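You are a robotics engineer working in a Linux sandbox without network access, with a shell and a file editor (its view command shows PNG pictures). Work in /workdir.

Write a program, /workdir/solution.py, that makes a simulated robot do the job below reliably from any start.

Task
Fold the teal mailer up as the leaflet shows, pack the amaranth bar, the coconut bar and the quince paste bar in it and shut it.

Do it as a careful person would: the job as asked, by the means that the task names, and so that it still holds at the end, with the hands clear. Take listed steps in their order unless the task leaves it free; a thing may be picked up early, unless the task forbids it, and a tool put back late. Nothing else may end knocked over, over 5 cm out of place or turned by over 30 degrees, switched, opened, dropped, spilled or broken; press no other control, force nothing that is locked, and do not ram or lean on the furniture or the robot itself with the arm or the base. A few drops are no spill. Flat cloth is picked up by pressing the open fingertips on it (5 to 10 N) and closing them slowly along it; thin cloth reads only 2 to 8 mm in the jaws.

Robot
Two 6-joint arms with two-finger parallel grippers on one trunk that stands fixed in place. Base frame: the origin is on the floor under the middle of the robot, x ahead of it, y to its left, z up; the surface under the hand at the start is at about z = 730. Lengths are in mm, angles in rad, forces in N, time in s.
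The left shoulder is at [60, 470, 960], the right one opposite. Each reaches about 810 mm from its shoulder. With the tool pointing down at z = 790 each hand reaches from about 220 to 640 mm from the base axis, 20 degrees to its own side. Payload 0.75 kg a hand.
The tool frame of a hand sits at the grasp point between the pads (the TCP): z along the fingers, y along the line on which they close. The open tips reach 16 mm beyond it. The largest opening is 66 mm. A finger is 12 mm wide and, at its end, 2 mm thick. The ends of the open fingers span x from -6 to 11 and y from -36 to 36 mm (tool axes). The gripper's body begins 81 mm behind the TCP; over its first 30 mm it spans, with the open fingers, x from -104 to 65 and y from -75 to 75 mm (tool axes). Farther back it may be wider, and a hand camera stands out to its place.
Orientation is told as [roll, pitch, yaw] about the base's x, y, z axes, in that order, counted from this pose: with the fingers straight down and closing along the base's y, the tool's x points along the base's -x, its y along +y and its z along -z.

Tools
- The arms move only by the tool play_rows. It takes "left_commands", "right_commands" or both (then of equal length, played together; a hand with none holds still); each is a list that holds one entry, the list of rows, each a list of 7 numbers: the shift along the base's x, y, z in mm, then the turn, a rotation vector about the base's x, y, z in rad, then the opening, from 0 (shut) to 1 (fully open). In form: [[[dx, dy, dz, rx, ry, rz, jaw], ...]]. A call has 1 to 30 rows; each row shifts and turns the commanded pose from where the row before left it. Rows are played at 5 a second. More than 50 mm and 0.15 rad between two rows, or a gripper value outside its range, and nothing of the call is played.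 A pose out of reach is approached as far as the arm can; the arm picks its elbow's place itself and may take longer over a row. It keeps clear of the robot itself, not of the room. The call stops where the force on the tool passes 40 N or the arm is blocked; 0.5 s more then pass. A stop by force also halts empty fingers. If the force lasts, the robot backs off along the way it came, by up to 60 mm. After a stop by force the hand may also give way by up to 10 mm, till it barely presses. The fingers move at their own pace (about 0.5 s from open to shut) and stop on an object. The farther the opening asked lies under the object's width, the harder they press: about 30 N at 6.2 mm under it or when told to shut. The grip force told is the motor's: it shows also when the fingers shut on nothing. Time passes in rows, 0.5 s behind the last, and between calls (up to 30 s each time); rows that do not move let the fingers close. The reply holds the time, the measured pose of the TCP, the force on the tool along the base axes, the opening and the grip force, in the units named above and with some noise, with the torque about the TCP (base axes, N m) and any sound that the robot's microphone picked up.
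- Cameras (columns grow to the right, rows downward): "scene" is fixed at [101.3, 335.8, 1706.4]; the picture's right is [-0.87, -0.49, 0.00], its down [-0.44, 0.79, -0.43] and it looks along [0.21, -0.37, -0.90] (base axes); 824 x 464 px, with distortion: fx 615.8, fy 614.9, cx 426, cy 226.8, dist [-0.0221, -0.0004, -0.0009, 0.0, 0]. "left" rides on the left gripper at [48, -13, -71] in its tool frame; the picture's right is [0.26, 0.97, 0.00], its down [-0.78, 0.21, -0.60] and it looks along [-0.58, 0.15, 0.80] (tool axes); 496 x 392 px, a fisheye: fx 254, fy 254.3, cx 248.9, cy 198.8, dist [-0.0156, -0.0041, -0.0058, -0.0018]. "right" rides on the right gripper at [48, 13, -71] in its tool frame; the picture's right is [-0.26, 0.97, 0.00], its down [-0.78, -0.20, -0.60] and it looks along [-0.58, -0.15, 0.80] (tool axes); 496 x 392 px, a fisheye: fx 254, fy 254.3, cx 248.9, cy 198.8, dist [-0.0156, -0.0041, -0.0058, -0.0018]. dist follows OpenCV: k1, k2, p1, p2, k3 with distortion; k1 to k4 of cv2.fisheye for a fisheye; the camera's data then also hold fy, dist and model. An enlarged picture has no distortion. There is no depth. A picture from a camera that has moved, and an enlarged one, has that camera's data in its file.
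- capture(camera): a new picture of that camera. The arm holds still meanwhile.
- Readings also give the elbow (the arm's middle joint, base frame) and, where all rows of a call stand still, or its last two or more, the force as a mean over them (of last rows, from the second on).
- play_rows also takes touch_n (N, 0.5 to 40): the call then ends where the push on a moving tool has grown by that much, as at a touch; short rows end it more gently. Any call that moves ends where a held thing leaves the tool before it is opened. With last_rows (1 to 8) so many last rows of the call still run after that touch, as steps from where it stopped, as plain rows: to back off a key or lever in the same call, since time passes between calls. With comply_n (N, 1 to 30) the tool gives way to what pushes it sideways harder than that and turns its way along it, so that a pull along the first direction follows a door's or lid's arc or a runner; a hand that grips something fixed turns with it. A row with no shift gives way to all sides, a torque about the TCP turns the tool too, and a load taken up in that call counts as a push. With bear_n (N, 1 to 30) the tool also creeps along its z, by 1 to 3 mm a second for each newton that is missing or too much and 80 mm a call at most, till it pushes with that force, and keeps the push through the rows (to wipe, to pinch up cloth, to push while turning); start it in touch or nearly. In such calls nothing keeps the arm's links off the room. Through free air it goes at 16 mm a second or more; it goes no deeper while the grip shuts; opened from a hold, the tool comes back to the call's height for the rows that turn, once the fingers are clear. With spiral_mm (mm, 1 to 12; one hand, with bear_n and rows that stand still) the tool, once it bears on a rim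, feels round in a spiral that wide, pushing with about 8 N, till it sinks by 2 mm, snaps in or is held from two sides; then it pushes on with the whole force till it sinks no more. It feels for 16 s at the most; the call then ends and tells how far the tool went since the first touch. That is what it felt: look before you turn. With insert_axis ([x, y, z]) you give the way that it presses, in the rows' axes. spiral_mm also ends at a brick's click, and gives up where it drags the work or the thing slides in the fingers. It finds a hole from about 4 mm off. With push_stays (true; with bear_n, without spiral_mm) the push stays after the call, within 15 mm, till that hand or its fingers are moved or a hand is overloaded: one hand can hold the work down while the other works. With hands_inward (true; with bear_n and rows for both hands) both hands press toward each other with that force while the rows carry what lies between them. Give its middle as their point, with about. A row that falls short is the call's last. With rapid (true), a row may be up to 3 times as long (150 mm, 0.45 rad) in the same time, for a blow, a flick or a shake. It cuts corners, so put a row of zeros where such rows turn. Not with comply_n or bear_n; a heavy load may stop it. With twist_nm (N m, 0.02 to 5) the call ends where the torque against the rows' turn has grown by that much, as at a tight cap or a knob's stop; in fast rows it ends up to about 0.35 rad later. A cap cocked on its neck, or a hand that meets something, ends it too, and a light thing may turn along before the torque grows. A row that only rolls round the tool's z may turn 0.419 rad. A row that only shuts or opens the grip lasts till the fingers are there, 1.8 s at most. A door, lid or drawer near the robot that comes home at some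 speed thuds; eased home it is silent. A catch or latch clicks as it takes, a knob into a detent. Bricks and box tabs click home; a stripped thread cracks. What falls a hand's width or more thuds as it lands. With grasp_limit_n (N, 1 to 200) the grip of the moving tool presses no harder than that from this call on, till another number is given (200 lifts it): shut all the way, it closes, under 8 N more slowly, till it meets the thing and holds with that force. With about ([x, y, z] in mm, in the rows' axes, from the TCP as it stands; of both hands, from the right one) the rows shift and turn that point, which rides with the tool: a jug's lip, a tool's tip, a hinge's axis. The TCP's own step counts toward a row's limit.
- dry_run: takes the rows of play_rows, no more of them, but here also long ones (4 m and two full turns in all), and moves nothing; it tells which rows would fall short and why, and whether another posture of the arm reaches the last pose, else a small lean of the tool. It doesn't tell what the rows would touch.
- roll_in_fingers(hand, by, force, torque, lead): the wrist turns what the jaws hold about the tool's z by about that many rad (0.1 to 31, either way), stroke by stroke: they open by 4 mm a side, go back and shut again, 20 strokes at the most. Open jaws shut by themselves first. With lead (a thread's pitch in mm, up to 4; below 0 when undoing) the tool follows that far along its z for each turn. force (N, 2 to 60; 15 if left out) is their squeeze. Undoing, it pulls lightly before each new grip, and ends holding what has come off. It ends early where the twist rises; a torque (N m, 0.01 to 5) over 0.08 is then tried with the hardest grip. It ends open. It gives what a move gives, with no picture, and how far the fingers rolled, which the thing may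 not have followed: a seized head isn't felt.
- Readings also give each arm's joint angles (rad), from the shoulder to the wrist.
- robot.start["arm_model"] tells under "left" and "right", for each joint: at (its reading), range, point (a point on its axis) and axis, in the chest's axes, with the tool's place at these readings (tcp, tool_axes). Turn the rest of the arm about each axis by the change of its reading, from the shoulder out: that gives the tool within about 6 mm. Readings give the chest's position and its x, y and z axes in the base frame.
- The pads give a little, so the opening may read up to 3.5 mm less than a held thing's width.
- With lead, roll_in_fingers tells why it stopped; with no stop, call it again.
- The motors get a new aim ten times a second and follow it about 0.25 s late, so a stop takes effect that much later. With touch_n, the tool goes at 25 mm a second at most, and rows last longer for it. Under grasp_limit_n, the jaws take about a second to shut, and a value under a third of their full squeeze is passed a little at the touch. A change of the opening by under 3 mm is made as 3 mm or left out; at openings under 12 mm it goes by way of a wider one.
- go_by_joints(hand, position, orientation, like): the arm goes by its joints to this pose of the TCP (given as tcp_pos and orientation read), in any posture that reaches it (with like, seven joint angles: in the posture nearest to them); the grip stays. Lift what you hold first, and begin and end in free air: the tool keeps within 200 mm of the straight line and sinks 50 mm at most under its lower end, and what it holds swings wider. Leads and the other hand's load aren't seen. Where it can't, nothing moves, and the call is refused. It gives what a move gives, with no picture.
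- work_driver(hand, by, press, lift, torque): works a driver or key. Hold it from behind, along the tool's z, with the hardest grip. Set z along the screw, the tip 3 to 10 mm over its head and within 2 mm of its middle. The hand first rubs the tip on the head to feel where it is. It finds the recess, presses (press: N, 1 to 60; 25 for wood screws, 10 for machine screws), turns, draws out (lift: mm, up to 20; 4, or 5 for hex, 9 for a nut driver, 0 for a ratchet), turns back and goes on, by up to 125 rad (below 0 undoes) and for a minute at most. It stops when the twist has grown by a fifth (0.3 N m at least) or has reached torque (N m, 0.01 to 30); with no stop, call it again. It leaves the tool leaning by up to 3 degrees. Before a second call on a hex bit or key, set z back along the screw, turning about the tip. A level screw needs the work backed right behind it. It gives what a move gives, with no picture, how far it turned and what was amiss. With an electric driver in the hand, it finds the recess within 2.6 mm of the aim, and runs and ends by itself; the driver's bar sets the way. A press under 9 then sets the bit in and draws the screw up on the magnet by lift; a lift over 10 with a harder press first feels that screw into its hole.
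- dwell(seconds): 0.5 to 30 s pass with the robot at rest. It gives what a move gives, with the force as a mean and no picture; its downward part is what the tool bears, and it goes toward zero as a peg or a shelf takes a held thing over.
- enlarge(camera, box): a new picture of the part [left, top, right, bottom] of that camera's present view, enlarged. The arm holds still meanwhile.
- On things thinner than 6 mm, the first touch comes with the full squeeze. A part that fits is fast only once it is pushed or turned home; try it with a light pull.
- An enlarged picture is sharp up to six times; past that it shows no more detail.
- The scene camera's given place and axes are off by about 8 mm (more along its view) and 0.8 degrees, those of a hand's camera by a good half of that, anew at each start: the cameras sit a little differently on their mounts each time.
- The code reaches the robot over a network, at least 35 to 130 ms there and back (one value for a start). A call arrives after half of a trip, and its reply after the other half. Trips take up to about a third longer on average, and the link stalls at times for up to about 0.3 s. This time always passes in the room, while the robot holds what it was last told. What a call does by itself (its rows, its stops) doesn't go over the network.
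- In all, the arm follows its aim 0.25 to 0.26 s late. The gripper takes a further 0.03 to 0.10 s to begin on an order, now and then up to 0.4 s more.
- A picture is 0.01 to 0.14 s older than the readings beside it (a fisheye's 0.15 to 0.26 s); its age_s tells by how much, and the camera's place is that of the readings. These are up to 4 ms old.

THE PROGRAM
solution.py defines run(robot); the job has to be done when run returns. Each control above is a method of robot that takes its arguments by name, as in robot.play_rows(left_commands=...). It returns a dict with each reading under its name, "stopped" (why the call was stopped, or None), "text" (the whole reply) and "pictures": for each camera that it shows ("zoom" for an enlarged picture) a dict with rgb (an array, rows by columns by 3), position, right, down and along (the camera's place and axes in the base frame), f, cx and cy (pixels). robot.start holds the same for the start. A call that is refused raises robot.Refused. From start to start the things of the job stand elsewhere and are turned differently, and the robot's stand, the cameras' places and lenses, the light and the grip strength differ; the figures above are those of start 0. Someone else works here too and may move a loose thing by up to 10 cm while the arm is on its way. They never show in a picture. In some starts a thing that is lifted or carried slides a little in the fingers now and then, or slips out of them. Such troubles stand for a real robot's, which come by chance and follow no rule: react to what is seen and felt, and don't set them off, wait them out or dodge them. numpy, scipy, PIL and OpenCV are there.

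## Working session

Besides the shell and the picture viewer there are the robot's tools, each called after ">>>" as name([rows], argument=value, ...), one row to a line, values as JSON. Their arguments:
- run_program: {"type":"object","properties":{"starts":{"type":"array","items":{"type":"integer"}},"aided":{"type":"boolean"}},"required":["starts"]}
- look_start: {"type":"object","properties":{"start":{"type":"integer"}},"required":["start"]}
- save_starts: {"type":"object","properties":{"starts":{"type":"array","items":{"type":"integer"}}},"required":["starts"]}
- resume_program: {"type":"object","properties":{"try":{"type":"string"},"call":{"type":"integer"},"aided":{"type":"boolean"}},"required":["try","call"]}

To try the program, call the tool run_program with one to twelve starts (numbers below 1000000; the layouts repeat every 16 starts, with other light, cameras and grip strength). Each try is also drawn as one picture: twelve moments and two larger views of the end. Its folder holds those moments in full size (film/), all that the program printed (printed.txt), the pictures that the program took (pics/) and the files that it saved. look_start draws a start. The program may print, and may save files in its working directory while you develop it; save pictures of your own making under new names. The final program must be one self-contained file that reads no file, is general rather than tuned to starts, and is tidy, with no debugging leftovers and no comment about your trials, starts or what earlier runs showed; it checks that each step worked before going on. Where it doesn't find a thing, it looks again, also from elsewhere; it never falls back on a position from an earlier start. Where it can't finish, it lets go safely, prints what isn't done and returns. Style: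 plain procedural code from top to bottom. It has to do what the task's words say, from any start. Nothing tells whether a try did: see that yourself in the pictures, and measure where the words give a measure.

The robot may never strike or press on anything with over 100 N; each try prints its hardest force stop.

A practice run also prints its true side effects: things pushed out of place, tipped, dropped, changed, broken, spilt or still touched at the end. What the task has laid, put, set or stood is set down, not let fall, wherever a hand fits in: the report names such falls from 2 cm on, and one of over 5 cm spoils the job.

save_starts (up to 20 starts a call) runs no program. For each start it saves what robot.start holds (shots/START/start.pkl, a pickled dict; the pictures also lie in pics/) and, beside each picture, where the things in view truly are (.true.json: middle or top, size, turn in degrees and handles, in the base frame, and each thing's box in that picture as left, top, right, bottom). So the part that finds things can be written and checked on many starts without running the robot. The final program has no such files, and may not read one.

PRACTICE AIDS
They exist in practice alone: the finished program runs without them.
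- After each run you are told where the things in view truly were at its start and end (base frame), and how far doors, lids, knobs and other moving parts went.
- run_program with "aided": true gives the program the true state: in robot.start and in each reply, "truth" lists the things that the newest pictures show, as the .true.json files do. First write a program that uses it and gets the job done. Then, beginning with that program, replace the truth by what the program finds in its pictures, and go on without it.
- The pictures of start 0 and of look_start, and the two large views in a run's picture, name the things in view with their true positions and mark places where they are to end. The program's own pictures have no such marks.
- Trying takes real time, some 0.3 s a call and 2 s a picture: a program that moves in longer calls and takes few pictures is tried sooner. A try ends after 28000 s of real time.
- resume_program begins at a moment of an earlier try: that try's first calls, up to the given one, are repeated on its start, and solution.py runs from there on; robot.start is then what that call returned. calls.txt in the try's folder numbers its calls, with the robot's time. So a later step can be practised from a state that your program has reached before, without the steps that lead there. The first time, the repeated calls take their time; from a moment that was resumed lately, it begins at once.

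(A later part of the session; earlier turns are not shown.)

```bash
cd /workdir; cat src/d_track.py
```

```text
# ---------------------------------------------------------------- keeping track of the mailer

TABLE, TABLE_MIDDLE = 730., (400, -100)
GRID_STEP = 4.
GRID = np.stack(np.meshgrid(np.arange(-100, 1000, GRID_STEP), np.arange(-800, 600, GRID_STEP), indexing='ij'), -1)


def from_above(image, picture, camera, height):
    """An image laid out on the level plane at this height, one value per grid cell."""
    points = np.column_stack([GRID.reshape(-1, 2), np.full(GRID[..., 0].size, height)])
    pixels = project(picture, points, camera)
    pixels[(points - camera[0]) @ camera[1][:, 2] < 20] = -9
    return sample(image, pixels.reshape(GRID.shape))


def search_mailer(picture, camera, turns, radius):
    """The place whose outline covers the teal best, within `radius` of the present one, and how well."""
    teal = from_above(np.where(picture['free'] < 9999, np.nan, picture['teal'][1]), picture, camera, box.centre[2])
    evidence = np.where(np.isnan(teal), 0, np.where(teal > .22, 1, -.5)).astype(np.float32)
    far = np.linalg.norm(GRID - box.centre[:2], axis=2) > radius
    frames, eye, best = panel_frames(box.angles), camera[0] - box.centre, (-np.inf,)
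    for change in turns:
        turn, shape = about_z(change) @ box.turn, np.zeros((161, 161), np.uint8)
        for name, panel in PANELS.items():
            corners = (np.pad(panel.outline, ((0, 0), (0, 1))) @ frames[name][0].T + frames[name][1]) @ turn.T
            shadow = corners + (corners - eye) * corners[:, 2:] / (eye[2] - corners[:, 2:])
            cv2.fillPoly(shape, [np.round((shadow[:, 1::-1] / GRID_STEP + 80) * 16).astype(np.int32)], 1, shift=4)
        pattern = 2. * shape - cv2.dilate(shape, np.ones((11, 11), np.uint8))
        match = np.where(far, -np.inf, cv2.filter2D(evidence, -1, pattern.astype(np.float32), borderType=0))
        cell = np.unravel_index(match.argmax(), match.shape)
        if match[cell] > best[0]:
            best = (match[cell], np.array([*GRID[cell], box.centre[2]]), turn, match[cell] / shape.sum())
    return best[1:]


def in_box_frame(camera):
    return in_box(camera[0]), box.turn.T @ camera[1]


def hiding_parts(viewer=None):
    """The parts of the arms that can be in a camera's way; for a hand's own camera, only its fingers."""
    return [part for hand in SIDE for part in arm_parts(
        hand, *tip_pose(hand), read_joints(hand), world.reply[hand + '_width'])[:4 if hand == viewer else None]]


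def scene_view():
    picture = world.robot.capture(camera='scene')['pictures']['scene']
    return prepare(picture, 'scene', world.scene_camera, hiding_parts())


def scene_zoom(points, margin):
    """An enlarged scene picture of these points and `margin` mm around them."""
    picture = world.scene_picture
    height, width = picture['rgb'].shape[:2]
    pixels = project(picture, points, world.scene_camera)
    room = margin * picture['f'] / np.linalg.norm(np.mean(points, 0) - world.scene_camera[0])
    low, high = pixels.min(0) - room, pixels.max(0) + room
    half = np.array([width, height]) / 2 * np.clip(((high - low) / [width, height]).max(), 1 / 6, .99)
    middle = np.clip((low + high) / 2, half, [width, height] - half)
    area = [float(v) for v in (*(middle - half), *(middle + half))]
    picture = world.robot.enlarge(camera='scene', box=area)['pictures']['zoom']
    return prepare(picture, 'scene', world.scene_camera, hiding_parts())


def spot_mailer(turns, radius, margin):
    """Seek the mailer with the scene camera, the arms aside; gives an enlarged picture and the match's quality."""
    travel_both({hand: (arm.waiting_places[0], DOWN, None) for hand, arm in arms.items()})
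    box.centre, box.turn, quality = search_mailer(scene_view(), world.scene_camera, np.radians(turns), radius)
    picture = scene_zoom(edge_points(box.angles)[0] @ box.turn.T + box.centre, margin)
    stand_aside()
    return picture, quality


def set_box_by(seen, camera):
    """Put the mailer where a camera, seen at this pose in its frame, says."""
    box.turn = about_z(heading(camera[1] @ seen[1].T))
    box.centre = np.array([*(camera[0] - box.turn @ seen[0])[:2], box.centre[2]])


def doubts(spread=4):
    """How far each crease that has been bent and is not locked may be from the angle that it is thought to have."""
    return {name: spread for name in PANELS if name in box.angles and name not in box.locked}


def unsure_creases():
    """The creases that a mishap may have left at any angle; a locked side wall holds the front and the back."""
    return [name for name in doubts() if name != 'tuck' and not (box.locked and name in ('front', 'back'))]


def best_choice(picture, camera, angles, choices):
    """The crease angles, as they are or changed by the choice that the picture supports best."""
    return max([{**angles, **choice} for choice in ({}, *choices)],
               key=lambda angles: support(picture, camera, angles, -.5))


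def find_again(radius, turn, creases=()):
    """Find the mailer with the scene camera: it may be so many mm and degrees off, and these creases at any angle."""
    picture = spot_mailer(np.arange(-turn, turn + 1, 3), radius, 25)[0]
    seen = in_box_frame(world.scene_camera)
    seen, angles = fit_outline(picture, seen, box.angles, (6, 6, .01, 1e-5, 1e-5, .05), doubts())[:2]
    for name in creases:
        marks = {angle: support(picture, seen, {**angles, name: angle}, 0) - .3 * abs(angle - angles[name])
                 for angle in (angles[name], *range(-50, 111, 5))}
        marks[angles[name]] += 10
        angles[name] = box.angles[name] = max(marks, key=marks.get)
    set_box_by(seen, world.scene_camera)


def hand_view(hand):
    """A picture from the hand's camera at rest, and where that camera is thought to be."""
    time.sleep(.25)
    picture = world.robot.capture(camera=hand)['pictures'][hand]
    if not hasattr(arms[hand], 'mount'):
        arms[hand].mount = measure_mount(hand, picture)
    hiding = hiding_parts(hand)
    if hand == LEFT and world.carried:
        tip, turn = tip_pose(hand)
        level = about_z(heading(turn))
        hiding.append(tip + np.array([(x, y, z) for x in (-54, 54) for y in (-21, 21) for z in (-8, 15)]) @ level.T)
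    return prepare(picture, hand, hand_camera(hand), hiding), hand_camera(hand)


def hand_camera(hand):
    (tip, turn), mount = tip_pose(hand), arms[hand].mount
    return tip + turn @ (mount[0] - TIP), turn @ mount[1]


def tip_by_camera(hand, camera):
    mount = arms[hand].mount
    turn = camera[1] @ mount[1].T
    return camera[0] - turn @ (mount[0] - TIP), turn


def sighting_misses(hand, sightings, errors):
    misses = [errors / ERROR_SPREAD]
    for joints, seen_tip, seen_turn in sightings:
        tip, turn = tip_at(hand, joints, errors)
        misses += [(tip - seen_tip) / 1.5, turn_of(turn @ seen_turn.T) / .008]
    return np.concatenate(misses)


def outline_fits(picture, seen, tip, choices):
    """Fits of the outline in a hand's picture, the likeliest first: as things are thought to lie; with the mailer,
    then its creases, sought in a wider range; and from close by, since print on the card can pass for its edge."""
    def fit(seen, angles, **how):
        def once(angles):
            return fit_outline(picture, seen, angles, (4, 4, 2, .012, .012, .025), doubts(), pivot=tip, **how)

        return once(best_choice(picture, *once(angles)[:2], choices) if choices else angles)

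    yield fit(seen, box.angles)
    for far, loose in ((15, .1), (6, 12)):
        yield fit(*fit_outline(picture, seen, box.angles, (far, far, 2, .005, .005, far / 200), doubts(loose),
                               reaches=(26, 20, 14), pivot=tip)[:2])
    for shift in (0, 5, -5):
        yield fit((seen[0] + (0, shift, 0), seen[1]), box.angles, reaches=(4, 3, 2, 1.5))


def look(hand, choices=()):
    """Measure with the hand's camera where the mailer lies beside its fingertips, and its crease angles.

    `choices` lists what some of these angles may be. Gives the picture."""
    arms[hand].offset = np.zeros(3)
    picture, camera = hand_view(hand)
    tip, fits = in_box(tip_pose(hand)[0]), []
    for fit in outline_fits(picture, in_box_frame(camera), tip, choices):
        fits.append(fit)
        looked(hand, *fit[2:], tip_by_camera(hand, fit[0])[0] - tip, fit[1])  #D
        if fit[3] > .75:
            break
    seen, angles, fitting, share = max(fits, key=lambda fit: fit[2] * fit[3])
    if fitting < 20 or share < .55:
        raise Amiss(f'the {hand} camera does not see the mailer as it should lie')
    box.angles, box.turn = angles, about_z(heading(camera[1] @ seen[1].T))
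    shift = tip_pose(hand)[0] - at(*tip_by_camera(hand, seen)[0])
    box.centre, arms[hand].offset = box.centre + shift * [1, 1, 0], -shift * UP
    return picture


def measure(hand, crease, low, high, step=4):
    box.angles.setdefault(crease, 0)
    look(hand, [{crease: angle} for angle in range(low, high + 1, step)])
    return box.angles[crease]


# ---------------------------------------------------------------- getting ready

def aside(hand, x=350, y=290):
    return np.array([x, y * SIDE[hand] - 30, 960.])


def stand_aside(*hands):
    travel_both({hand: (aside(hand), DOWN, None) for hand in hands or SIDE})


def places_out_of_view(hand):
    """Where a hand can wait for a scene picture, first the places in which its arm hides least of the work."""
    work = np.array([(x, y, TABLE) for x in range(240, 601, 20) for y in range(-260, 161, 20)])

    def hidden_share(tip):
        parts = arm_parts(hand, tip, DOWN, joints_for(hand, tip, DOWN), OPENING)
        free = prepare(dict(world.scene_picture), 'scene', world.scene_camera, parts)['free']
        return np.mean(sample(free, project(world.scene_picture, work, world.scene_camera)[None]) < 9999)

    places = [aside(hand), aside(hand, 410, 470), aside(hand, 370, 640), aside(hand, 280, 740)]
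    return sorted(places, key=lambda tip: max(hidden_share(tip), .15))


def begin(robot):
    world.robot, world.reply = robot, robot.start
    world.clicks = world.misses = 0
    world.holder = world.carried = world.last_taken = None
    world.casts, world.set_on, world.packed = {}, {}, []
    world.bar_points = np.zeros((0, 3))
    world.scene_picture = robot.start['pictures']['scene']
    world.scene_camera = told_camera(world.scene_picture)
    box.centre, box.turn, box.angles = np.array([*TABLE_MIDDLE, TABLE + HALF_CARD]), np.eye(3), {}
    box.rolled_over, box.locked = set(), set()
    for hand, arm in arms.items():
        arm.errors, arm.offset = np.zeros(12), np.zeros(3)
        arm.extra_leads = np.zeros((2, 6)) + [0, -.0066, .001, .001, -.001, 0]
        arm.jaw, arm.turn, arm.waiting_places = .95, DOWN, places_out_of_view(hand)
        command_outright(hand, joints_for(hand, aside(hand), DOWN))


def find_blank():
    """Find the flat blank in the scene picture; gives that camera's pose in the blank's frame."""
    box.centre = np.array([*TABLE_MIDDLE, box.centre[2]])
    picture, quality = spot_mailer(np.arange(0, 360, 4), 500, 40)
    if quality < .35:
        for arm in arms.values():               # for the next look the arms wait elsewhere
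            arm.waiting_places.append(arm.waiting_places.pop(0))
        raise Amiss('the flat mailer is not to be seen')
    seen = in_box_frame(world.scene_camera)
    seen = fit_outline(picture, seen, {}, (20, 20, 12, .005, .005, .05), reaches=(20, 14, 9, 6))[0]
    return fit_outline(picture, seen, {}, (20, 20, 12, .012, .012, .05))[0]


def survey():
    """Look at the flat blank from several poses; that gives its place, the arms' errors and the scene camera's."""
    scene_seen, sightings = find_blank(), {hand: [] for hand in SIDE}
    middle = np.array([np.clip(box.centre[0], 330, 380), np.clip(box.centre[1], -110, -40), box.centre[2]])
    for hand, side in SIDE.items():
        for place, lean, spin in (((40, 70, 150), 18, 0), ((10, 20, 100), 35, -55), ((60, 50, 110), 25, 35)):
            travel(hand, middle + np.multiply(place, (1, side, 1)), leaning(lean, 100 * side, 180 + spin * side))
            picture, camera = hand_view(hand)
            centre, turn, _ = search_mailer(picture, camera, np.radians(np.arange(-10, 11, 2.5)), 70)
            seen = (camera[0] - centre) @ turn, turn.T @ camera[1]
            seen = fit_outline(picture, seen, {}, (15, 15, 12, .06, .06, .06), reaches=(25, 18, 12, 8))[0]
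            seen, _, fitting, share = fit_outline(picture, seen, {}, (15, 15, 12, .06, .06, .06))
            if fitting >= 50 and share >= .6:
                sightings[hand].append((read_joints(hand), *tip_by_camera(hand, seen)))
        stand_aside(hand)
        if not sightings[hand]:
            raise Amiss(f'the {hand} camera does not see the mailer')
    before, after = (project(world.scene_picture, EDGE_POINT, seen) for seen in (scene_seen, find_blank()))
    note('survey moved px', np.abs(after - before).max().round(2))  #D
    if np.abs(after - before).max() > 3:
        raise Amiss('the mailer has moved meanwhile')

    def placed(x, hand):
        return [(joints, x[:3] + about_z(x[3]) @ tip, about_z(x[3]) @ turn) for joints, tip, turn in sightings[hand]]

    def misses(x):
        return np.concatenate([[(x[2] - TABLE - HALF_CARD) / 3]] + [
            sighting_misses(hand, placed(x, hand), errors) for hand, errors in zip(SIDE, x[4:].reshape(2, -1))])

    x = least_squares(misses, np.r_[box.centre, heading(box.turn), np.zeros(24)], loss='soft_l1',
                      x_scale=np.r_[5, 5, 5, .02, ERROR_SPREAD, ERROR_SPREAD]).x
    box.centre, box.turn = x[:3], about_z(x[3])
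    world.scene_camera = at(*scene_seen[0]), box.turn @ scene_seen[1]
    for hand, errors in zip(SIDE, x[4:].reshape(2, -1)):
        arms[hand].errors = errors
```

```bash
cd /workdir; cat src/b_arm.py src/k_main.py
```

```text
# ---------------------------------------------------------------- the arms

DOWN = np.diag([-1., 1., -1.])                  # the tool's axes at orientation zero
TIP = np.array([3.5, 0, 17.3])                  # between the fingers' ends, in the tool frame
OPENING = 66.
LINKS = np.array([(0, 0, 0), (60, 0, 300), (0, 0, 0), (0, 0, 300), (0, 0, 0), (0, 0, 200.)])
STIFFNESS = np.array([240, 265, 227, 60, 80, 20.])              # N m per rad
FRICTION = np.array([3.5, 17.3, 7.8, 4.6, 4.9, 5.8]) * 1e-3     # how far a moving joint trails for it
SHOULDER_STOP, ELBOW_STRAIGHT = 1.215, .3
# Blocks that enclose parts of a hand with a margin: their opposite corners in the tool frame.
HAND_BODY = [((-36, -92, -200), (36, 92, -62)), ((-128, -45, -200), (78, 45, -60))]
OPEN_FINGERS = [((-32, -62, -90), (32, 62, 0))]
# How far an arm's readings may be off: its six joints, the shoulder's place and the fingertips' place.
ERROR_SPREAD = np.array([.02, .02, .02, .04, .04, .04, 4, 4, 3, 1.5, 1.5, 1.5])


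def shoulder(hand):
    return np.array([60., 470 * SIDE[hand], 960])


def forward(hand, joints):
    place, turn = shoulder(hand), np.eye(3)
    for number, (angle, link) in enumerate(zip(joints, LINKS)):
        turn = turn @ (about_y(angle) if number in (1, 2, 4) else about_z(-SIDE[hand] * angle))
        place = place + turn @ link
    return place, turn


def inverse(hand, place, turn, near=None):
    """The joint angles for a pose of the TCP, or None out of reach."""
    side, upper, bend = SIDE[hand], np.hypot(60, 300), np.arctan2(60, 300)
    wrist = place - 200 * turn[:, 2] - shoulder(hand)
    span = np.linalg.norm(wrist)
    if span > upper + 299.5:
        return None
    swing = np.arctan2(wrist[1], wrist[0])
    lift = (np.arctan2(np.hypot(*wrist[:2]), wrist[2]) - bend
            - np.arccos(np.clip((upper ** 2 + span ** 2 - 300 ** 2) / (2 * upper * span), -1, 1)))
    elbow = np.pi + bend - np.arccos(np.clip((upper ** 2 + 300 ** 2 - span ** 2) / (600 * upper), -1, 1))
    rest = (about_z(swing) @ about_y(lift + elbow)).T @ turn
    postures = [np.array([-side * swing, lift, elbow, -side * np.arctan2(g * rest[1, 2], g * rest[0, 2]),
                          g * np.arccos(np.clip(rest[2, 2], -1, 1)),
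                          -side * np.arctan2(g * rest[2, 1], -g * rest[2, 0])]) for g in (1, -1)]
    return postures[0] if near is None else min(postures, key=lambda q: np.abs(q - near)[3:5].sum())


def take_in(reply):
    world.reply = reply
    world.clicks += 'heard: click' in reply['text']


def read_pose(hand):
    reply = world.reply
    return (np.array(reply[hand + '_tcp_pos'], float),
            Rotation.from_euler('xyz', reply[hand + '_orientation']).as_matrix() @ DOWN)


def read_joints(hand):
    told = np.delete(np.array(world.reply[hand + '_joint angles'], float), 2)
    exact = inverse(hand, *read_pose(hand), told)
    return told if exact is None else exact


def tip_at(hand, joints, errors=None):
    """The fingertips' true pose at these readings, given the arm's measured errors."""
    errors = arms[hand].errors if errors is None else errors
    place, turn = forward(hand, joints + errors[:6])
    return place + errors[6:9] + turn @ (errors[9:] + TIP), turn


def tip_pose(hand, joints=None):
    place, turn = tip_at(hand, read_joints(hand) if joints is None else joints)
    return place + arms[hand].offset, turn


def joints_for(hand, tip, turn, near=None):
    arm = arms[hand]
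    joints = inverse(hand, tip - arm.offset - arm.errors[6:9] - turn @ (arm.errors[9:] + TIP), turn, near)
    if joints is None or joints[1] - arm.errors[1] > SHOULDER_STOP or joints[2] - arm.errors[2] < ELBOW_STRAIGHT:
        raise Amiss(f'a place is out of the {hand} arm\'s reach')
    return joints - arm.errors[:6]


def giving(joints, work):
    """How far the soft joints give under the load whose work (N m) at a posture is `work`."""
    return np.array([work(joints + nudge) - work(joints) for nudge in 1e-5 * np.eye(6)]) / 1e-5 / STIFFNESS


def leads(hand, joints):
    """How far the command has to be ahead of each joint, when it rises and when it falls."""
    def weight(q):
        place, turn = forward(hand, q)
        return 3.01 * np.cos(q[1]) - .6 * np.sin(q[1]) + .00525 * place[2] - .606 * turn[2, 2] - .019 * turn[2, 0]

    sag = giving(joints, weight)
    return sag + np.outer([1, -1], FRICTION + .22 * np.abs(sag)) + arms[hand].extra_leads


def trail(hand):
    """How far the commanded joints are ahead of the read ones."""
    joints = read_joints(hand)
    commanded = inverse(hand, *arms[hand].command, joints)
    return leads(hand, joints).mean(0) if commanded is None else commanded - joints


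def anchor(hand):
    """Plan on from where the arm has really got to, without load."""
    arm = arms[hand]
    arm.joints = arm.aim = read_joints(hand)
    arm.travelled, arm.push = np.zeros(6), np.zeros(3)
    rising, falling = leads(hand, arm.joints)
    arm.slack = np.clip((trail(hand) - falling) / (rising - falling), 0, 1)


def rows_between(start, end, jaw):
    """Rows from one commanded pose to another."""
    shift, twist = end[0] - start[0], turn_of(end[1] @ start[1].T)
    count = int(max(np.linalg.norm(shift) / 48, np.linalg.norm(twist) / .145)) + 1
    return [[*map(float, shift / count), *map(float, twist / count), float(jaw)]] * count


def row_to(hand, joints, jaw, push):
    """The rows to one posture: each joint's command is led by its friction, its sag and the push."""
    arm = arms[hand]
    aim = joints + (giving(joints, lambda q: tip_at(hand, q)[0] @ push / 1000) if push.any() else 0)
    change = aim - arm.aim
    moves = np.abs(change) > .0012
    arm.slack = np.where(moves, change > 0, arm.slack)
    arm.travelled = np.where(moves, change + arm.travelled * (change * arm.travelled > 0), arm.travelled)
    rising, falling = leads(hand, joints)
    start, arm.command = arm.command, forward(hand, aim + falling + arm.slack * (rising - falling))
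    arm.aim, arm.joints, arm.jaw, arm.push = np.where(moves, aim, arm.aim), joints, jaw, push
    return rows_between(start, arm.command, jaw)


def rows_to(hand, tip=None, turn=None, jaw=None, push=None, step=10):
    """Rows straight from the planned pose to a new one; what isn't given is kept."""
    arm, rows = arms[hand], []
    (old_tip, old_turn), old_jaw, old_push = tip_pose(hand, arm.joints), arm.jaw, arm.push
    arm.turn = arm.turn if turn is None else turn
    shift = np.zeros(3) if tip is None else tip - old_tip
    twist = turn_of(arm.turn @ old_turn.T)
    opening = 0 if jaw is None else jaw - old_jaw
    load = np.zeros(3) if push is None else push - old_push
    count = int(max(np.linalg.norm(shift) / step, 130 * np.linalg.norm(twist) / step, np.linalg.norm(load) / 4.1)) + 1
    for part in np.arange(1, count + 1) / count:
        joints = joints_for(hand, old_tip + shift * part, turn_by(twist * part) @ old_turn, arm.joints)
        rows += row_to(hand, joints, np.clip(old_jaw + opening * part, 0, 1), old_push + load * part)
    return rows


def command_outright(hand, joints):
    """Go to these joint angles; after it the commanded pose is known, whatever it was before."""
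    arm = arms[hand]
    arm.command = forward(hand, joints)
    take_in(world.robot.go_by_joints(
        hand=hand, position=arm.command[0].tolist(), like=np.insert(joints, 2, 0).tolist(),
        orientation=Rotation.from_matrix(arm.command[1] @ DOWN).as_euler('xyz').tolist()))
    anchor(hand)


def resync(hand):
    """After a stop or another call that has changed the commanded pose by itself."""
    command_outright(hand, read_joints(hand) + leads(hand, read_joints(hand)).mean(0))


def rows_on(hand, left_over):
    """After a stop: rows that lead back to the plan, and on through the rows that are left of it."""
    arm = arms[hand]
    plan, (place, turn) = dict(vars(arm)), arm.command
    for row in left_over[::-1]:
        place, turn = place - row[:3], turn_by(row[3:6]).T @ turn
    resync(hand)
    rows = rows_between(arm.command, (place, turn), left_over[0][6] if left_over else arm.jaw) + left_over
    vars(arm).update(plan)
    return rows


def play(rows, **options):
    """Play the rows of one hand or both. Card that springs out of loose fingers ends a call, but not the move."""
    length = max(map(len, rows.values()))
    rows = {hand: part + [[0.] * 6 + part[-1][6:]] * (length - len(part)) for hand, part in rows.items()}
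    for first in range(0, length, 30):
        take_in(world.robot.play_rows(
            **{hand + '_commands': [part[first:first + 30]] for hand, part in rows.items()}, **options))
        sprung = re.search(r'row (\d+) \((\w+) hand\): the held thing left', world.reply['stopped'] or '')
        if sprung and sprung[2] != world.holder and not world.carried:
            return play({hand: rows_on(hand, rows.get(hand, [])[first + int(sprung[1]):]) for hand in SIDE})
        if world.reply['stopped'] or 'out of reach' in world.reply['text']:
            raise Amiss(f'a move was cut short ({world.reply["stopped"] or "out of reach"})')


def move(hand, *tips, **how):
    play({hand: [row for tip in tips or [None] for row in rows_to(hand, tip, **how)]})


def set_jaw(hand, jaw, **options):
    """Open or shut the fingers where they are."""
    arms[hand].jaw = jaw
    play({hand: [[0.] * 6 + [float(jaw)]] * 3}, **options)


def learn_leads(hand):
    """After a move through free air: how far each joint has trailed in the direction that it went."""
    arm, behind = arms[hand], trail(hand)
    rising = arm.travelled > 0
    miss = np.clip(behind - np.where(rising, *leads(hand, arm.joints)), -.012, .012) * (np.abs(arm.travelled) > .015)
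    arm.extra_leads = arm.extra_leads + miss * np.where([rising, ~rising], .5, .1)
    anchor(hand)


def place_tip(hand, tip, turn=None, jaw=None, tries=2, step=15):
    """Straight through free air, and once more if the tip isn't there."""
    for _ in range(tries):
        anchor(hand)
        move(hand, tip, turn=turn, jaw=jaw, step=step)
        learn_leads(hand)
        if np.linalg.norm(tip_pose(hand)[0] - tip) < 1:
            break


def rows_by_joints(hand, tip, turn, jaw):
    arm = arms[hand]
    anchor(hand)
    start, goal = arm.joints, joints_for(hand, tip, turn)
    count = int(max(np.linalg.norm(tip - tip_pose(hand)[0]) / 40, np.abs(goal - start).max() / .13)) + 1
    arm.turn, jaw = turn, arm.jaw if jaw is None else jaw
    return [row for i in range(count) for row in row_to(hand, start + (goal - start) * (i + 1) / count, jaw, arm.push)]


def travel(hand, tip, turn, jaw=None):
    """A long way through free air, straight in the joints."""
    travel_both({hand: (tip, turn, jaw)})


def travel_both(goals):
    play({hand: rows_by_joints(hand, *goal) for hand, goal in goals.items()})
    for hand in goals:
        learn_leads(hand)


def touch_down(hand, point, force):
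    """Lower the tip onto a level face at this point and press; the height at which it stands."""
    play({hand: rows_to(hand, point, step=6) + rows_to(hand, push=-force * UP)})
    return tip_pose(hand)[0][2]


def lift(hand, height, step=20):
    anchor(hand)
    move(hand, tip_pose(hand)[0] + height * UP, step=step)


def draw_back(hand, length, step=20):
    """Leave along the fingers' own line."""
    anchor(hand)
    tip, turn = tip_pose(hand)
    move(hand, tip - length * turn[:, 2], step=step)


def wait(seconds):
    take_in(world.robot.dwell(seconds=seconds))



# ---------------------------------------------------------------- the job

STEPS = [('find the mailer', survey),
         ('make room on the table', clear_work_zone),
         ('crease the tuck flap', crease_tuck),
         ('lift the lid off the table', lift_back),
         ('raise the front', raise_front),
         ('raise the back', raise_back),
         ('fold the right back ear', fold_ear, RIGHT, 'back'),
         ('fold the right front ear', fold_ear, RIGHT, 'front'),
         ('fold the left back ear', fold_ear, LEFT, 'back'),
         ('fold the left front ear', fold_ear, LEFT, 'front'),
         ('set the back upright', straighten_back, LEFT),
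         ('raise the left side', raise_side, LEFT),
         ('roll the left side over', roll_side, LEFT),
         ('lean the lid clear of the right side', lean_lid),
         ('raise the right side', raise_side, RIGHT),
         ('roll the right side over', roll_side, RIGHT),
         ('fold the right wing', fold_wing, RIGHT),
         ('fold the left wing', fold_wing, LEFT),
         ('open the lid wide', open_lid),
         ('pack the first bar', pack_bar, 0),
         ('pack the second bar', pack_bar, 1),
         ('pack the third bar', pack_bar, 2),
         ('shut the lid', shut_lid)]


def clear_hands():
    """Let go of everything, a bar where it was taken, and bring both hands out of the way."""
    for hand in SIDE:
        resync(hand)
        arms[hand].turn = tip_pose(hand)[1]
    if world.carried and holds_bar():
        tip, turn = world.taken_at
        move(LEFT, np.array([*tip_pose(LEFT)[0][:2], table_height() + CARRY_HEIGHT]))
        move(LEFT, np.array([*tip[:2], table_height() + CARRY_HEIGHT]), turn=turn, step=16)
        set_down(tip)
    elif world.carried:
        let_go_bar()
    for hand in sorted(SIDE, key=lambda hand: hand == world.holder):
        if 1 < world.reply[hand + '_width'] < 36:
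            set_jaw(hand, (world.reply[hand + '_width'] + 22) / OPENING)
        if tip_pose(hand)[0][2] < table_height() + 150:
            draw_back(hand, 100)
        if np.linalg.norm(in_box(tip_pose(hand)[0])[:2]) < 200 and box.angles.get('back', 0) > 45:
            stand_by(hand)
    world.holder = None
    stand_aside()


def attempt(goal, step, *details):
    """Do a step; if something is amiss, clear the hands, find the mailer anew and try again."""
    for again in range(5):
        try:
            if again:
                clear_hands()
                find_again(130, 30, unsure_creases())
            step(*details)
            return True
        except (Amiss, world.robot.Refused) as trouble:
            print(f'{goal}: {trouble}')
            amiss(goal, trouble)  #D
    return False


def run(robot):
    begin(robot)
    for done, step in enumerate(STEPS):
        if not attempt(*step):
            attempt('let go', clear_hands)
            print('Not done:', '; '.join(goal for goal, *_ in STEPS[done:]))
            return
```

```bash
cd /workdir; cat src/j_pack.py; cat dev/mk.sh; ls dev; cat dev/harness.py
```

```text
def seek_bars(names):
    """Look over the table till these bars are seen; gives the pose and mark of each that is, and maps of bare table."""
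    found, maps = {}, []
    for x, y, lean, side in OUTLOOKS:
        travel(LEFT, np.array([x, y, 990. - lean]), leaning(lean, side, side), 1)
        picture, camera = hand_view(LEFT)
        maps.append(bare_table(picture, camera))
        for name in names:
            pose, mark = bar_in(picture, camera, name, level_of(name))
            if mark > found.get(name, (0, 0))[1]:
                found[name] = pose[:3], mark
        if len(maps) > 1 and all(found.get(name, (0, 0))[1] > 1 for name in names):
            break
    return found, maps


def find_bars():
    """The poses of the bars that lie open on the table, and the cells of bare table."""
    names = [name for name in BARS if name not in [*world.packed, *world.set_on.values()]]
    found, maps = seek_bars(names)
    if not found:
        world.set_on.clear()
        raise Amiss(f'the {" and the ".join(names)} can not be seen')
    bars = {}
    for name in sorted(found, key=lambda name: -found[name][1]):        # of two that overlap, the clearer is on top
        if not any((bar_cells(name, found[name][0], -12) & bar_cells(other, bars[other], -12)).any() for other in bars):
            bars[name] = found[name][0]
    world.bar_points = np.array([(*point, table_height() + (level_of(name) + 1) * BAR_HEIGHT)
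                                 for name, pose in bars.items() for point in GRID[bar_cells(name, pose, 0)][::5]])
    return bars, table_top(maps)


def table_top(maps):
    """The largest bare patch in these maps, with what lies on it."""
    bare = np.nansum(maps, 0) > .6 * np.isfinite(maps).sum(0)
    bare = cv2.morphologyEx(bare.astype(np.uint8), cv2.MORPH_OPEN, np.ones((7, 7), np.uint8))
    labels = cv2.connectedComponents(cv2.morphologyEx(bare, cv2.MORPH_CLOSE, np.ones((3, 3), np.uint8)))[1]
    return labels == np.bincount(labels[labels > 0], minlength=1).argmax()


# ---------------------------------------------------------------- moving the bars

OPEN_BOX = {'front': 86, 'back': 90, 'lid': -42, 'tuck': 85, 'left wing': 95, 'right wing': 95,
            **latched(LEFT), **latched(RIGHT), **{name: 90 for name in PANELS if 'ear' in name}}
OPEN_BOX_POINTS = edge_points(OPEN_BOX)[0][::5] @ about_z(FACING).T + [*PACK_PLACE[:2], TABLE]
LEVEL_LEANS = (22, 32, 40)                      # how far the hand may lean to pack the first, second and third bar
PLATFORM_POINTS = np.array([(x, y, 833) for x in (130, 168) for y in range(-300, 401, 25)], float)
# Ways to take a bar, the plainest first: the hand's lean along it, its lean beside it, and how far it is askew.
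GRIPS = sorted(product(range(0, 41, 8), range(-10, 11, 5), (0, 12, -12, 24, -24)),
               key=lambda grip: np.abs(grip) @ (1, 3, 2.5))
SETTING_MISSES = list(product((-10, 10), (-10, 10), (-.1, .1)))         # of a bar's x, y and yaw
CARRY_HEIGHT = 79.                              # of the fingertips, for a bar to pass over the box's wall
GRIP_HEIGHT = 2.5                               # of the fingertips' lowest corner over a bar's underside


def work_zone():
    """The cells that the blank will cover on its way, and the fingers beside its left edge."""
    stations = [(*box.centre[:2], FACING - off_place(TUCK_PLACE)[1]), TUCK_PLACE, FRONT_PLACE, EAR_PLACE]
    poses = np.vstack([np.linspace(start, end, 16) for start, end in zip(stations, stations[1:])])
    blanks = [pose[:2] + panel.outline @ about_z(pose[2])[:2, :2].T for pose in poses for panel in PANELS.values()]
    return cells_under(blanks + [rectangle(SIDE_PLACES[LEFT] + (-35, 222, 0), (40, 40))])


def bar_turn(pose, lean, side_lean=0):
    """The hand across a bar, leant along it and beside it towards the shoulder."""
    home = np.degrees(np.arctan2(*(shoulder(LEFT)[:2] - pose[:2])[::-1]))
    along, across = (home + (np.degrees(pose[2]) + turn - home + 90) % 180 - 90 for turn in (0, 90))
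    return tilt(side_lean, across) @ leaning(lean, along, along)


def grip_point(place, turn, level):
    """Where the fingertips are when they hold a bar whose middle is over this place."""
    foot = np.array([*place[:2], table_height() + level * BAR_HEIGHT + GRIP_HEIGHT])
    return foot + turn[:, 2] * [4, 4, 0] - toe(turn, .55) * UP


def can_take(pose, turn, obstacles, level=0):
    tip = grip_point(pose, turn, level)
    return (in_easy_reach(LEFT, tip, turn) and in_easy_reach(LEFT, tip - 90 * turn[:, 2], turn)
            and is_clear(HAND_BODY + OPEN_FINGERS, tip, turn, np.vstack([obstacles, PLATFORM_POINTS])))


def packing_lean(pose):
    """The least lean at which a bar can be taken beside the open box and set down in it."""
    return next((lean for lean in range(14, 41, 2) if can_take(pose, bar_turn(pose, lean), OPEN_BOX_POINTS)), 99)


def free_places(name, bars, table, zone, limit, nearest=False):
    """Goals outside the zone from which a bar can be packed with at most this lean, the snuggest or nearest first."""
    size, places = BARS[name].size, []
    staying = [other for other in bars if other != name or name in world.set_on]
    barred = (zone | ~(table | bar_cells(name, bars[name], 24)) | (GRID[..., 0] < PLATFORM)
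              | cells_under([rectangle(bars[other], BARS[other].size + (8, 30)) for other in staying]))
    for yaw in np.radians(np.arange(0, 180, 15)):
        free = summed(barred, footprint(size + 26, yaw)) < 1
        worth = (-np.linalg.norm(GRID - bars[name][:2], axis=2) if nearest
                 else summed(barred, footprint(size + 50, yaw)))
        places += [(worth[cell], *GRID[cell], yaw) for cell in zip(*np.nonzero(free))
                   if np.linalg.norm(GRID[cell] - shoulder(LEFT)[:2]) < 670]
    for _, *pose in sorted(places, reverse=True)[:1500]:
        if packing_lean(np.array(pose)) <= limit:
            yield np.array(pose), None


def carrying_turns(name, pose, goal, level):
    """The least leant turns with which the hand can take a bar and set it down at the goal, or None.

    A bar that is taken askew lines up with the fingers about half way."""
    obstacles = edge_points(box.angles)[0][::5] @ box.turn.T + box.centre
    for lean, side_lean, skew in GRIPS:
        askew = pose + (0, 0, np.radians(skew))
        turn = bar_turn(askew, lean, side_lean)
        if can_take(pose, turn, obstacles, level_of(name)):
            turned = about_z(heading(bar_turn(goal, 0)) - heading(bar_turn(askew, 0)) + np.radians(skew) / 2) @ turn
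            if can_take(goal, turned, obstacles, level):
                return turn, turned
    return None


def refit_bar(picture, camera, name, pose):
    """Fit a bar's outline from the pose that it was last seen in; that still shows where glare washes out its hues."""
    return fit_bar(picture, camera, bar_colour(picture, name), BARS[name].size, pose)


def sight_bar(name, pose, turn):
    """Look at a bar from where the hand will come down on it; gives its exact pose and how many bars high it lies."""
    level = level_of(name)
    for distance in (90, 60, 130):
        travel(LEFT, grip_point(pose, turn, level) - distance * turn[:, 2], turn, 1)
        arms[LEFT].offset = np.zeros(3)
        picture, camera = hand_view(LEFT)
        seen, mark = bar_in(picture, camera, name, level)
        saw_bar(name, seen, mark)  #D
        if not mark:
            seen, mark = refit_bar(picture, camera, name, np.append(pose, level * BAR_HEIGHT))
            saw_bar(name, seen, mark)  #D
        if mark > .7 and np.linalg.norm(seen[:2] - pose[:2]) < 25 and abs(np.sin(seen[2] - pose[2])) < .3:
            break
    else:
        raise Amiss(f'the {name} is no longer where it was seen')
    if abs(seen[3] - level * BAR_HEIGHT) > .55 * BAR_HEIGHT:
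        level = max(round(seen[3] / BAR_HEIGHT), 0)
        world.set_on.pop(name, None)
    arms[LEFT].offset = np.clip(level * BAR_HEIGHT - seen[3], -5, 5) * UP
    return np.array([*seen[:2], pose[2] + np.arctan(np.tan(seen[2] - pose[2]))]), level


def room_beside(name, bars):
    """How much room the other bars leave for a finger on either side of this one's middle."""
    cells = cells_under([rectangle(bars[other], BARS[other].size) for other in bars
                         if other != name and level_of(other) >= level_of(name)])
    along, across = np.abs((GRID[cells] - bars[name][:2]) @ about_z(bars[name][2])[:2, :2]).T
    return across[along < 24].min(initial=99) - BARS[name].size[1] / 2


def reach_round_bar(name, pose, level, tip, turn, gap):
    """Bring the open fingers down on both sides of a bar, if a last look shows it still there."""
    size = BARS[name].size
    place_tip(LEFT, tip - 30 * turn[:, 2], turn, (size[1] + 2 * gap) / OPENING, tries=1)
    fitting = refit_bar(*hand_view(LEFT), name, np.append(pose, level * BAR_HEIGHT))[1]
    note(stamp(), '  close look', name[:3], round(fitting, 2), 'gap', round(gap))  #D
    if fitting < .55:
        raise Amiss(f'the {name} has been moved')
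    place_tip(LEFT, tip + 4 * UP, tries=1)
    note(stamp(), '  beside', np.round(tip_pose(LEFT)[0] - tip))  #D
    if tip_pose(LEFT)[0][2] > tip[2] + 11:
        raise Amiss(f'the fingers do not get down beside the {name}')
    set_jaw(LEFT, (size[1] + 2 * min(gap, 6)) / OPENING)        # leant sideways, a wide open finger meets the table
    place_tip(LEFT, tip)


def take_bar(name, bars, turn):
    """Grip a bar by its long sides; gives how many bar heights higher than usual that is.

    On a stack the fingers keep well above the bar under it, but go lower each time that they miss."""
    seen, level = sight_bar(name, bars[name], turn)
    turn, higher = about_z(seen[2] - bars[name][2]) @ turn, max(.28 - .4 * world.misses, -1) if level else 0
    tip = grip_point(seen, turn, level + higher)
    reach_round_bar(name, seen, level, tip, turn, np.clip(room_beside(name, bars) - 8, 5, 13))
    world.carried, world.last_taken, world.taken_at = name, name, (tip, turn)
    set_jaw(LEFT, 0, grasp_limit_n=BARS[name].grip)
    if world.reply['left_width'] > BARS[name].size[1] + 2:      # a finger that drags on the table stalls
        note('STALLED', world.reply['left_width'])  #D
        lift(LEFT, 3)
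        set_jaw(LEFT, 0)
    bar_shot(name, 'gripped')  #D
    world.misses = 0 if holds_bar() else world.misses + 1
    check_load()
    world.set_on.pop(name, None)
    return max(higher, 0)


def holds_bar():
    return world.reply['left_gripper_force'] > 1.2 and world.reply['left_width'] > BARS[world.carried].size[1] - 10


def check_load():
    if not holds_bar():
        raise Amiss(f'the {world.carried} is not in the fingers')


def let_go_bar():
    set_jaw(LEFT, (BARS[world.carried].size[1] + 8) / OPENING)
    world.carried = None


def set_down(tip):
    """Lower the carried bar till it stands, open the fingers a little and leave straight upward."""
    place_tip(LEFT, tip + 7 * UP, tries=1, step=10)
    check_load()
    touch_down(LEFT, tip + UP, .5)
    bar_shot(world.carried, 'down')  #D
    name = world.carried  #D
    let_go_bar()
    lift(LEFT, table_height() + 92 - tip[2], 12)
    bar_shot(name, 'left')  #D


def move_bar(name, bars, goals):
    """Carry a bar to the first goal that can be reached: a pose, and the bar that lies there or None."""
    for goal, under in goals:
        level = level_of(under) + 1 if under else 0
        turns = carrying_turns(name, bars[name], goal, level)
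        if turns:
            break
    else:
        raise Amiss(f'there is no handy place for the {name}')
    if under:
        goal, below = sight_bar(under, goal, turns[1])
        level = below + 1
    higher = take_bar(name, bars, turns[0])
    tip, height = grip_point(goal, turns[1], level + higher), 16 + BAR_HEIGHT * (1 + max(map(level_of, BARS)))
    lift(LEFT, height, 12)
    move(LEFT, tip + (height - level * BAR_HEIGHT) * UP, turn=turns[1], step=16)
    set_down(tip)
    if under:
        world.set_on[name] = under


def stands_out(name, under):
    """Whether a bar's ends can be told by their colour from a bar under it."""
    return not BARS[name].hues[0] < BARS[under].end_hue < BARS[name].hues[1]


def clear_work_zone():
    """Set the bars that are in the blank's way aside: on the table where there is room, else on another bar."""
    zone = work_zone()
    for _ in range(2 * len(BARS)):
        bars, table = find_bars()
        in_way = [name for name in bars if (zone & bar_cells(name, bars[name], 10)).any()]
        if not in_way:
            return stand_aside(LEFT)
        name = max(in_way, key=lambda name: (room_beside(name, bars) >= 12, bars[name][0]))
        stacks = [(bars[other], other) for other in bars if other not in in_way and stands_out(name, other)]
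        move_bar(name, bars, chain(free_places(name, bars, table, zone, LEVEL_LEANS[0]), stacks,
                                   free_places(name, bars, table, zone, LEVEL_LEANS[-1])))
    raise Amiss('bars are still in the way')


def take_next_bar(limit):
    """Take the bar that lies handiest; if it needs more lean than this, first bring it nearer.

    Gives the hand's lean and how much higher than usual it grips."""
    for _ in range(3):
        bars, table = find_bars()
        name = min(bars, key=lambda name: (room_beside(name, bars) < 12, packing_lean(bars[name])))
        lean = packing_lean(bars[name])
        if lean <= limit:
            return lean, take_bar(name, bars, bar_turn(bars[name], lean))
        zone = cells_under([rectangle(np.append(box.centre[:2], 0), (420, 260))])
        move_bar(name, bars, (goal for goal in free_places(name, bars, table, zone, 18, nearest=True)
                              if all(packing_lean(goal[0] + miss) <= limit for miss in SETTING_MISSES)))
    raise Amiss('no bar lies handy')


def is_in_box(pose):
    return (np.abs(in_box(np.append(pose[:2], 0))[:2]) < (50, 40)).all()


def look_into_box():
    """Measure the open box from over it; if the bar last taken is seen to lie on top in it, it counts as packed."""
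    travel(LEFT, at(-30, -22, 105), tool(LEFT, 18, 0, 0), 1)
    picture = look(LEFT)

    def mark_in_box(name, level):
        pose, mark = bar_in(picture, hand_camera(LEFT), name, level)
        saw_bar(name, pose, mark)  #D
        return mark if mark and is_in_box(pose) else 0

    name, level = world.last_taken, len(world.packed)
    if (name and name not in world.packed
            and mark_in_box(name, level) > (level and mark_in_box(world.packed[-1], level - 1))):
        world.packed.append(name)


def pack_bar(level):
    """Set one more bar in the middle of the box, on the `level` bars that are there."""
    beside_box = at(-150, -22, 120), tool(LEFT, 18, 0, 0), 1
    travel(LEFT, *beside_box)
    look_into_box()
    offset = arms[LEFT].offset
    travel(LEFT, *beside_box)
    if len(world.packed) > level:
        return
    lean, higher = take_next_bar(LEVEL_LEANS[level])
    name, turn, arms[LEFT].offset = world.carried, tool(LEFT, lean, 0, 0), offset
    lift(LEFT, table_height() + CARRY_HEIGHT - tip_pose(LEFT)[0][2], 14)
    along = .4 * lean                           # the more the hand leans, the farther it keeps from the left wing
    move(LEFT, at(-150, -22, CARRY_HEIGHT), at(along - 5, -18, CARRY_HEIGHT), turn=turn, step=16)
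    tip = grip_point(at(along, -2, 0), turn, level + higher) + 2 * HALF_CARD * UP
    place_tip(LEFT, np.array([*tip[:2], box.centre[2] + 66]), tries=1)
    set_down(tip)
    look_into_box()
    travel(LEFT, *beside_box)
    if name not in world.packed:
        note('NOT SEEN IN BOX')  #D
        if any(mark > 1 and not is_in_box(pose) for pose, mark in seek_bars([name])[0].values()):
            raise Amiss(f'the {name} is not in the box')
        world.packed.append(name)
cd /workdir; cat src/[a-y]_*.py dev/harness.py dev/$1.py > solution.py; python3 -m py_compile solution.py
b0.py
b1.py
base.py
cal_all.pkl
dry.py
e1.py
e10.py
e2.py
e3.py
e4.py
e5.py
e6.py
e7.py
e8.py
e9.py
ed.py
exp.py
exp1.txt
f1.py
f10.py
f11.py
f12.py
f13.py
f14.py
f15.py
f16.py
f17.py
f18.py
f2.py
f3.py
f4.py
f5.py
f6.py
f7.py
f8.py
f9.py
fin.py
final.py
fitview.py
g1.py
g2.py
g3.py
g4.py
g5.py
g6.py
h1.py
h2.py
hand.py
harness.py
head.txt
kin.py
lay.py
lg.sh
lib.py
lib2.py
mk.sh
model.py
mont.py
mot.py
mot2.py
opt.py
p1.py
p10.py
p11.py
p2.py
p3.py
p4.py
p5.py
p6.py
p7.py
p8.py
p9.py
pic.py
pic2.py
pk.py
pk2.py
pl.py
pl2.py
rect.png
rect.py
rect2.py
sec.sh
src_old
sweep.py
t1.py
t10.py
t11.py
t2.py
t3.py
t4.py
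t5.py
t6.py
t7.py
t8.py
t9.py
u1.py
u2.py
u3.py
u4.py
v1.py
v2.py
v3.py
w1.py
w2.py
w3.py
w4.py
w5.py

# ---- dev harness
import builtins, pickle, traceback, copy
np.set_printoptions(precision=1, suppress=True, linewidth=220)
_log = open('log.txt', 'w'); TRUTH = {}; REC = []; LEADLOG = []
def note(*a): builtins.print(*a, file=_log, flush=True)
SHORT = {'back wall': 'back', 'front wall': 'front', 'lid': 'lid', 'tuck flap': 'tuck'}
for _h in SIDE:
    for _c, _d in (('outer wall', 'outer'), ('wall top', 'top'), ('inner wall', 'inner'), ('front ear', 'front ear'), ('back ear', 'back ear'), ('lid wing', 'wing')): SHORT[_h + ' ' + _c] = _h + ' ' + _d
def true_angles(): return {SHORT[k[12:]]: t['now'] for k, t in TRUTH.items() if 'now' in t and k[12:] in SHORT}
class Spy:
    def __init__(s, r, n=0):
        s.r, s.n, s.start, s.Refused = r, n, r.start, r.Refused; s.keep(r.start)
    def keep(s, r):
        for t in r.get('truth') or []: TRUTH[t['name']] = t
    def __getattr__(s, k):
        def f(**kw):
            s.n += 1; r = getattr(s.r, k)(**kw); s.keep(r)
            if k in ('capture', 'enlarge'):
                cam = kw['camera']
                try: pose = world.scene_camera if cam == 'scene' else hand_camera(cam)
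                except Exception: pose = None
                REC.append(dict(n=s.n, kind=k, cam=cam, pose=pose, box=copy.deepcopy(vars(box)), truth=copy.deepcopy(TRUTH), fresh=[t['name'] for t in r.get('truth') or []], tips={h: tip_pose(h) for h in SIDE}, jaws={h: arms[h].jaw for h in SIDE}))
            else:
                for l in r['text'].split('\n'):
                    if 'out of reach' in l or not l.startswith(('left', 'right', 'chest', 'clock', 'stops so')) and l.strip(): note('  TEXT', s.n, l[:200])
            return r
        return f
def short(a): return ' '.join(f"{''.join(w[0] for w in k.split()[:-1]).upper()}{k.split()[-1]}={v:.0f}" for k, v in a.items() if abs(v) > 1.5)
def brief(a): return ' '.join(f"{''.join(w[0] for w in k.split()[:-1]).upper()}{k.split()[-1]}={v:.0f}" for k, v in a.items())
def where():
    m = TRUTH.get('teal mailer'); return f"({m['centre'][0]:.0f},{m['centre'][1]:.0f},{m['yaw']:.0f},t{m['tilt']})" if m else ''
def changed(keys=()):
    a, told = true_angles(), vars(world).setdefault('told', {}); c = {k: v for k, v in a.items() if abs(v - told.get(k, 0)) > 1.5 or k in keys}; told.update(c); return brief(c)
def stamp(): return f'[{world.robot.n} t={world.reply["clock"]:.0f}]'
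def tell(tag=''): note(stamp(), tag, f'est ({box.centre[0]:.0f},{box.centre[1]:.0f},{np.degrees(heading(box.turn)):.0f})', where(), changed())
def looked(hand, fitting, share, moved, angles):
    a = true_angles(); note(stamp(), ' look', hand[0], fitting, round(share, 2), np.round(moved).astype(int), where(), changed(), '| err', brief({k: angles.get(k, 0) - v for k, v in a.items() if abs(angles.get(k, 0) - v) > 5}))
SHOTS = True
def shot(hand, tag, keys=()):
    if SHOTS: time.sleep(.2); world.robot.capture(camera=hand)
    note(stamp(), ' ', tag, changed(keys), where(), 'tip', np.round(in_box(tip_pose(hand)[0])).astype(int), 'miss', np.round((tip_pose(hand)[0] - tip_pose(hand, arms[hand].joints)[0]) @ box.turn).astype(int), 'F', np.round(np.array(world.reply[hand + '_ft_force']) @ box.turn).astype(int), 'w', world.reply[hand + '_width'])
def bar_true(name):
    t = TRUTH.get(name); return f"true {[round(v) for v in t['centre']]} {t['yaw']:.0f} t{t['tilt']}" if t else ''
def saw_bar(name, seen, mark): note(stamp(), ' saw', name[:3], *([np.round(seen[[0, 1, 3]]), round(np.degrees(seen[2]))] if mark else []), round(mark, 2), bar_true(name))
def bar_shot(name, tag):
    if SHOTS: time.sleep(.2); world.robot.capture(camera=LEFT)
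    note(stamp(), ' ', name[:3], tag, bar_true(name), 'tip', np.round(tip_pose(LEFT)[0]), 'w', world.reply['left_width'], 'g', world.reply['left_gripper_force'], where(), changed())
class Halt(Exception): pass
MAXAMISS = 99
def amiss(goal, trouble):
    note(stamp(), 'AMISS', goal, '|', str(trouble)[:150], '| at', [f.name for f in traceback.extract_tb(trouble.__traceback__)][1:4]); world.amisses = vars(world).get('amisses', 0) + 1
    if world.amisses > MAXAMISS: raise Halt()
def checkpoint(name):
    w = {k: v for k, v in vars(world).items() if k not in ('robot', 'reply', 'amisses')}
    pickle.dump(dict(world=w, box=vars(box), arms={h: vars(a) for h, a in arms.items()}, n=world.robot.n, truth=TRUTH), open(name + '.pkl', 'wb')); note('CHECKPOINT', name, 'after call', world.robot.n, 'clock', world.reply['clock'])
def resume(robot, path):
    d = pickle.load(open('/workdir/runs/' + path + '.pkl', 'rb')); TRUTH.update(d['truth'])
    vars(world).update(d['world']); vars(box).update(d['box'])
    for h in arms: vars(arms[h]).update(d['arms'][h])
    world.robot, world.reply = robot, robot.start; robot.n = d['n']
def steps(first=0, last=99):
    for i, step in list(enumerate(STEPS))[first:last + 1]:
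        note('STEP', i, step[0])
        if not attempt(*step): return note('FAILED', i)
        checkpoint(f's{i + 1}')
    note('END', stamp(), where(), short(true_angles()))
def run(robot):
    try: body(Spy(robot))
    except Halt: note('HALTED')
    except Exception: note(traceback.format_exc())
    finally: pickle.dump(REC, open('rec.pkl', 'wb'))
import os
START = int(os.getcwd().split('start')[-1].split('_')[0])
def cheat():
    m = TRUTH['teal mailer']; box.centre = np.array([*m['centre'][:2], box.centre[2]]); box.turn = about_z(np.radians(m['yaw'])); box.angles = {k: v for k, v in true_angles().items() if abs(v) > 1.5}
```

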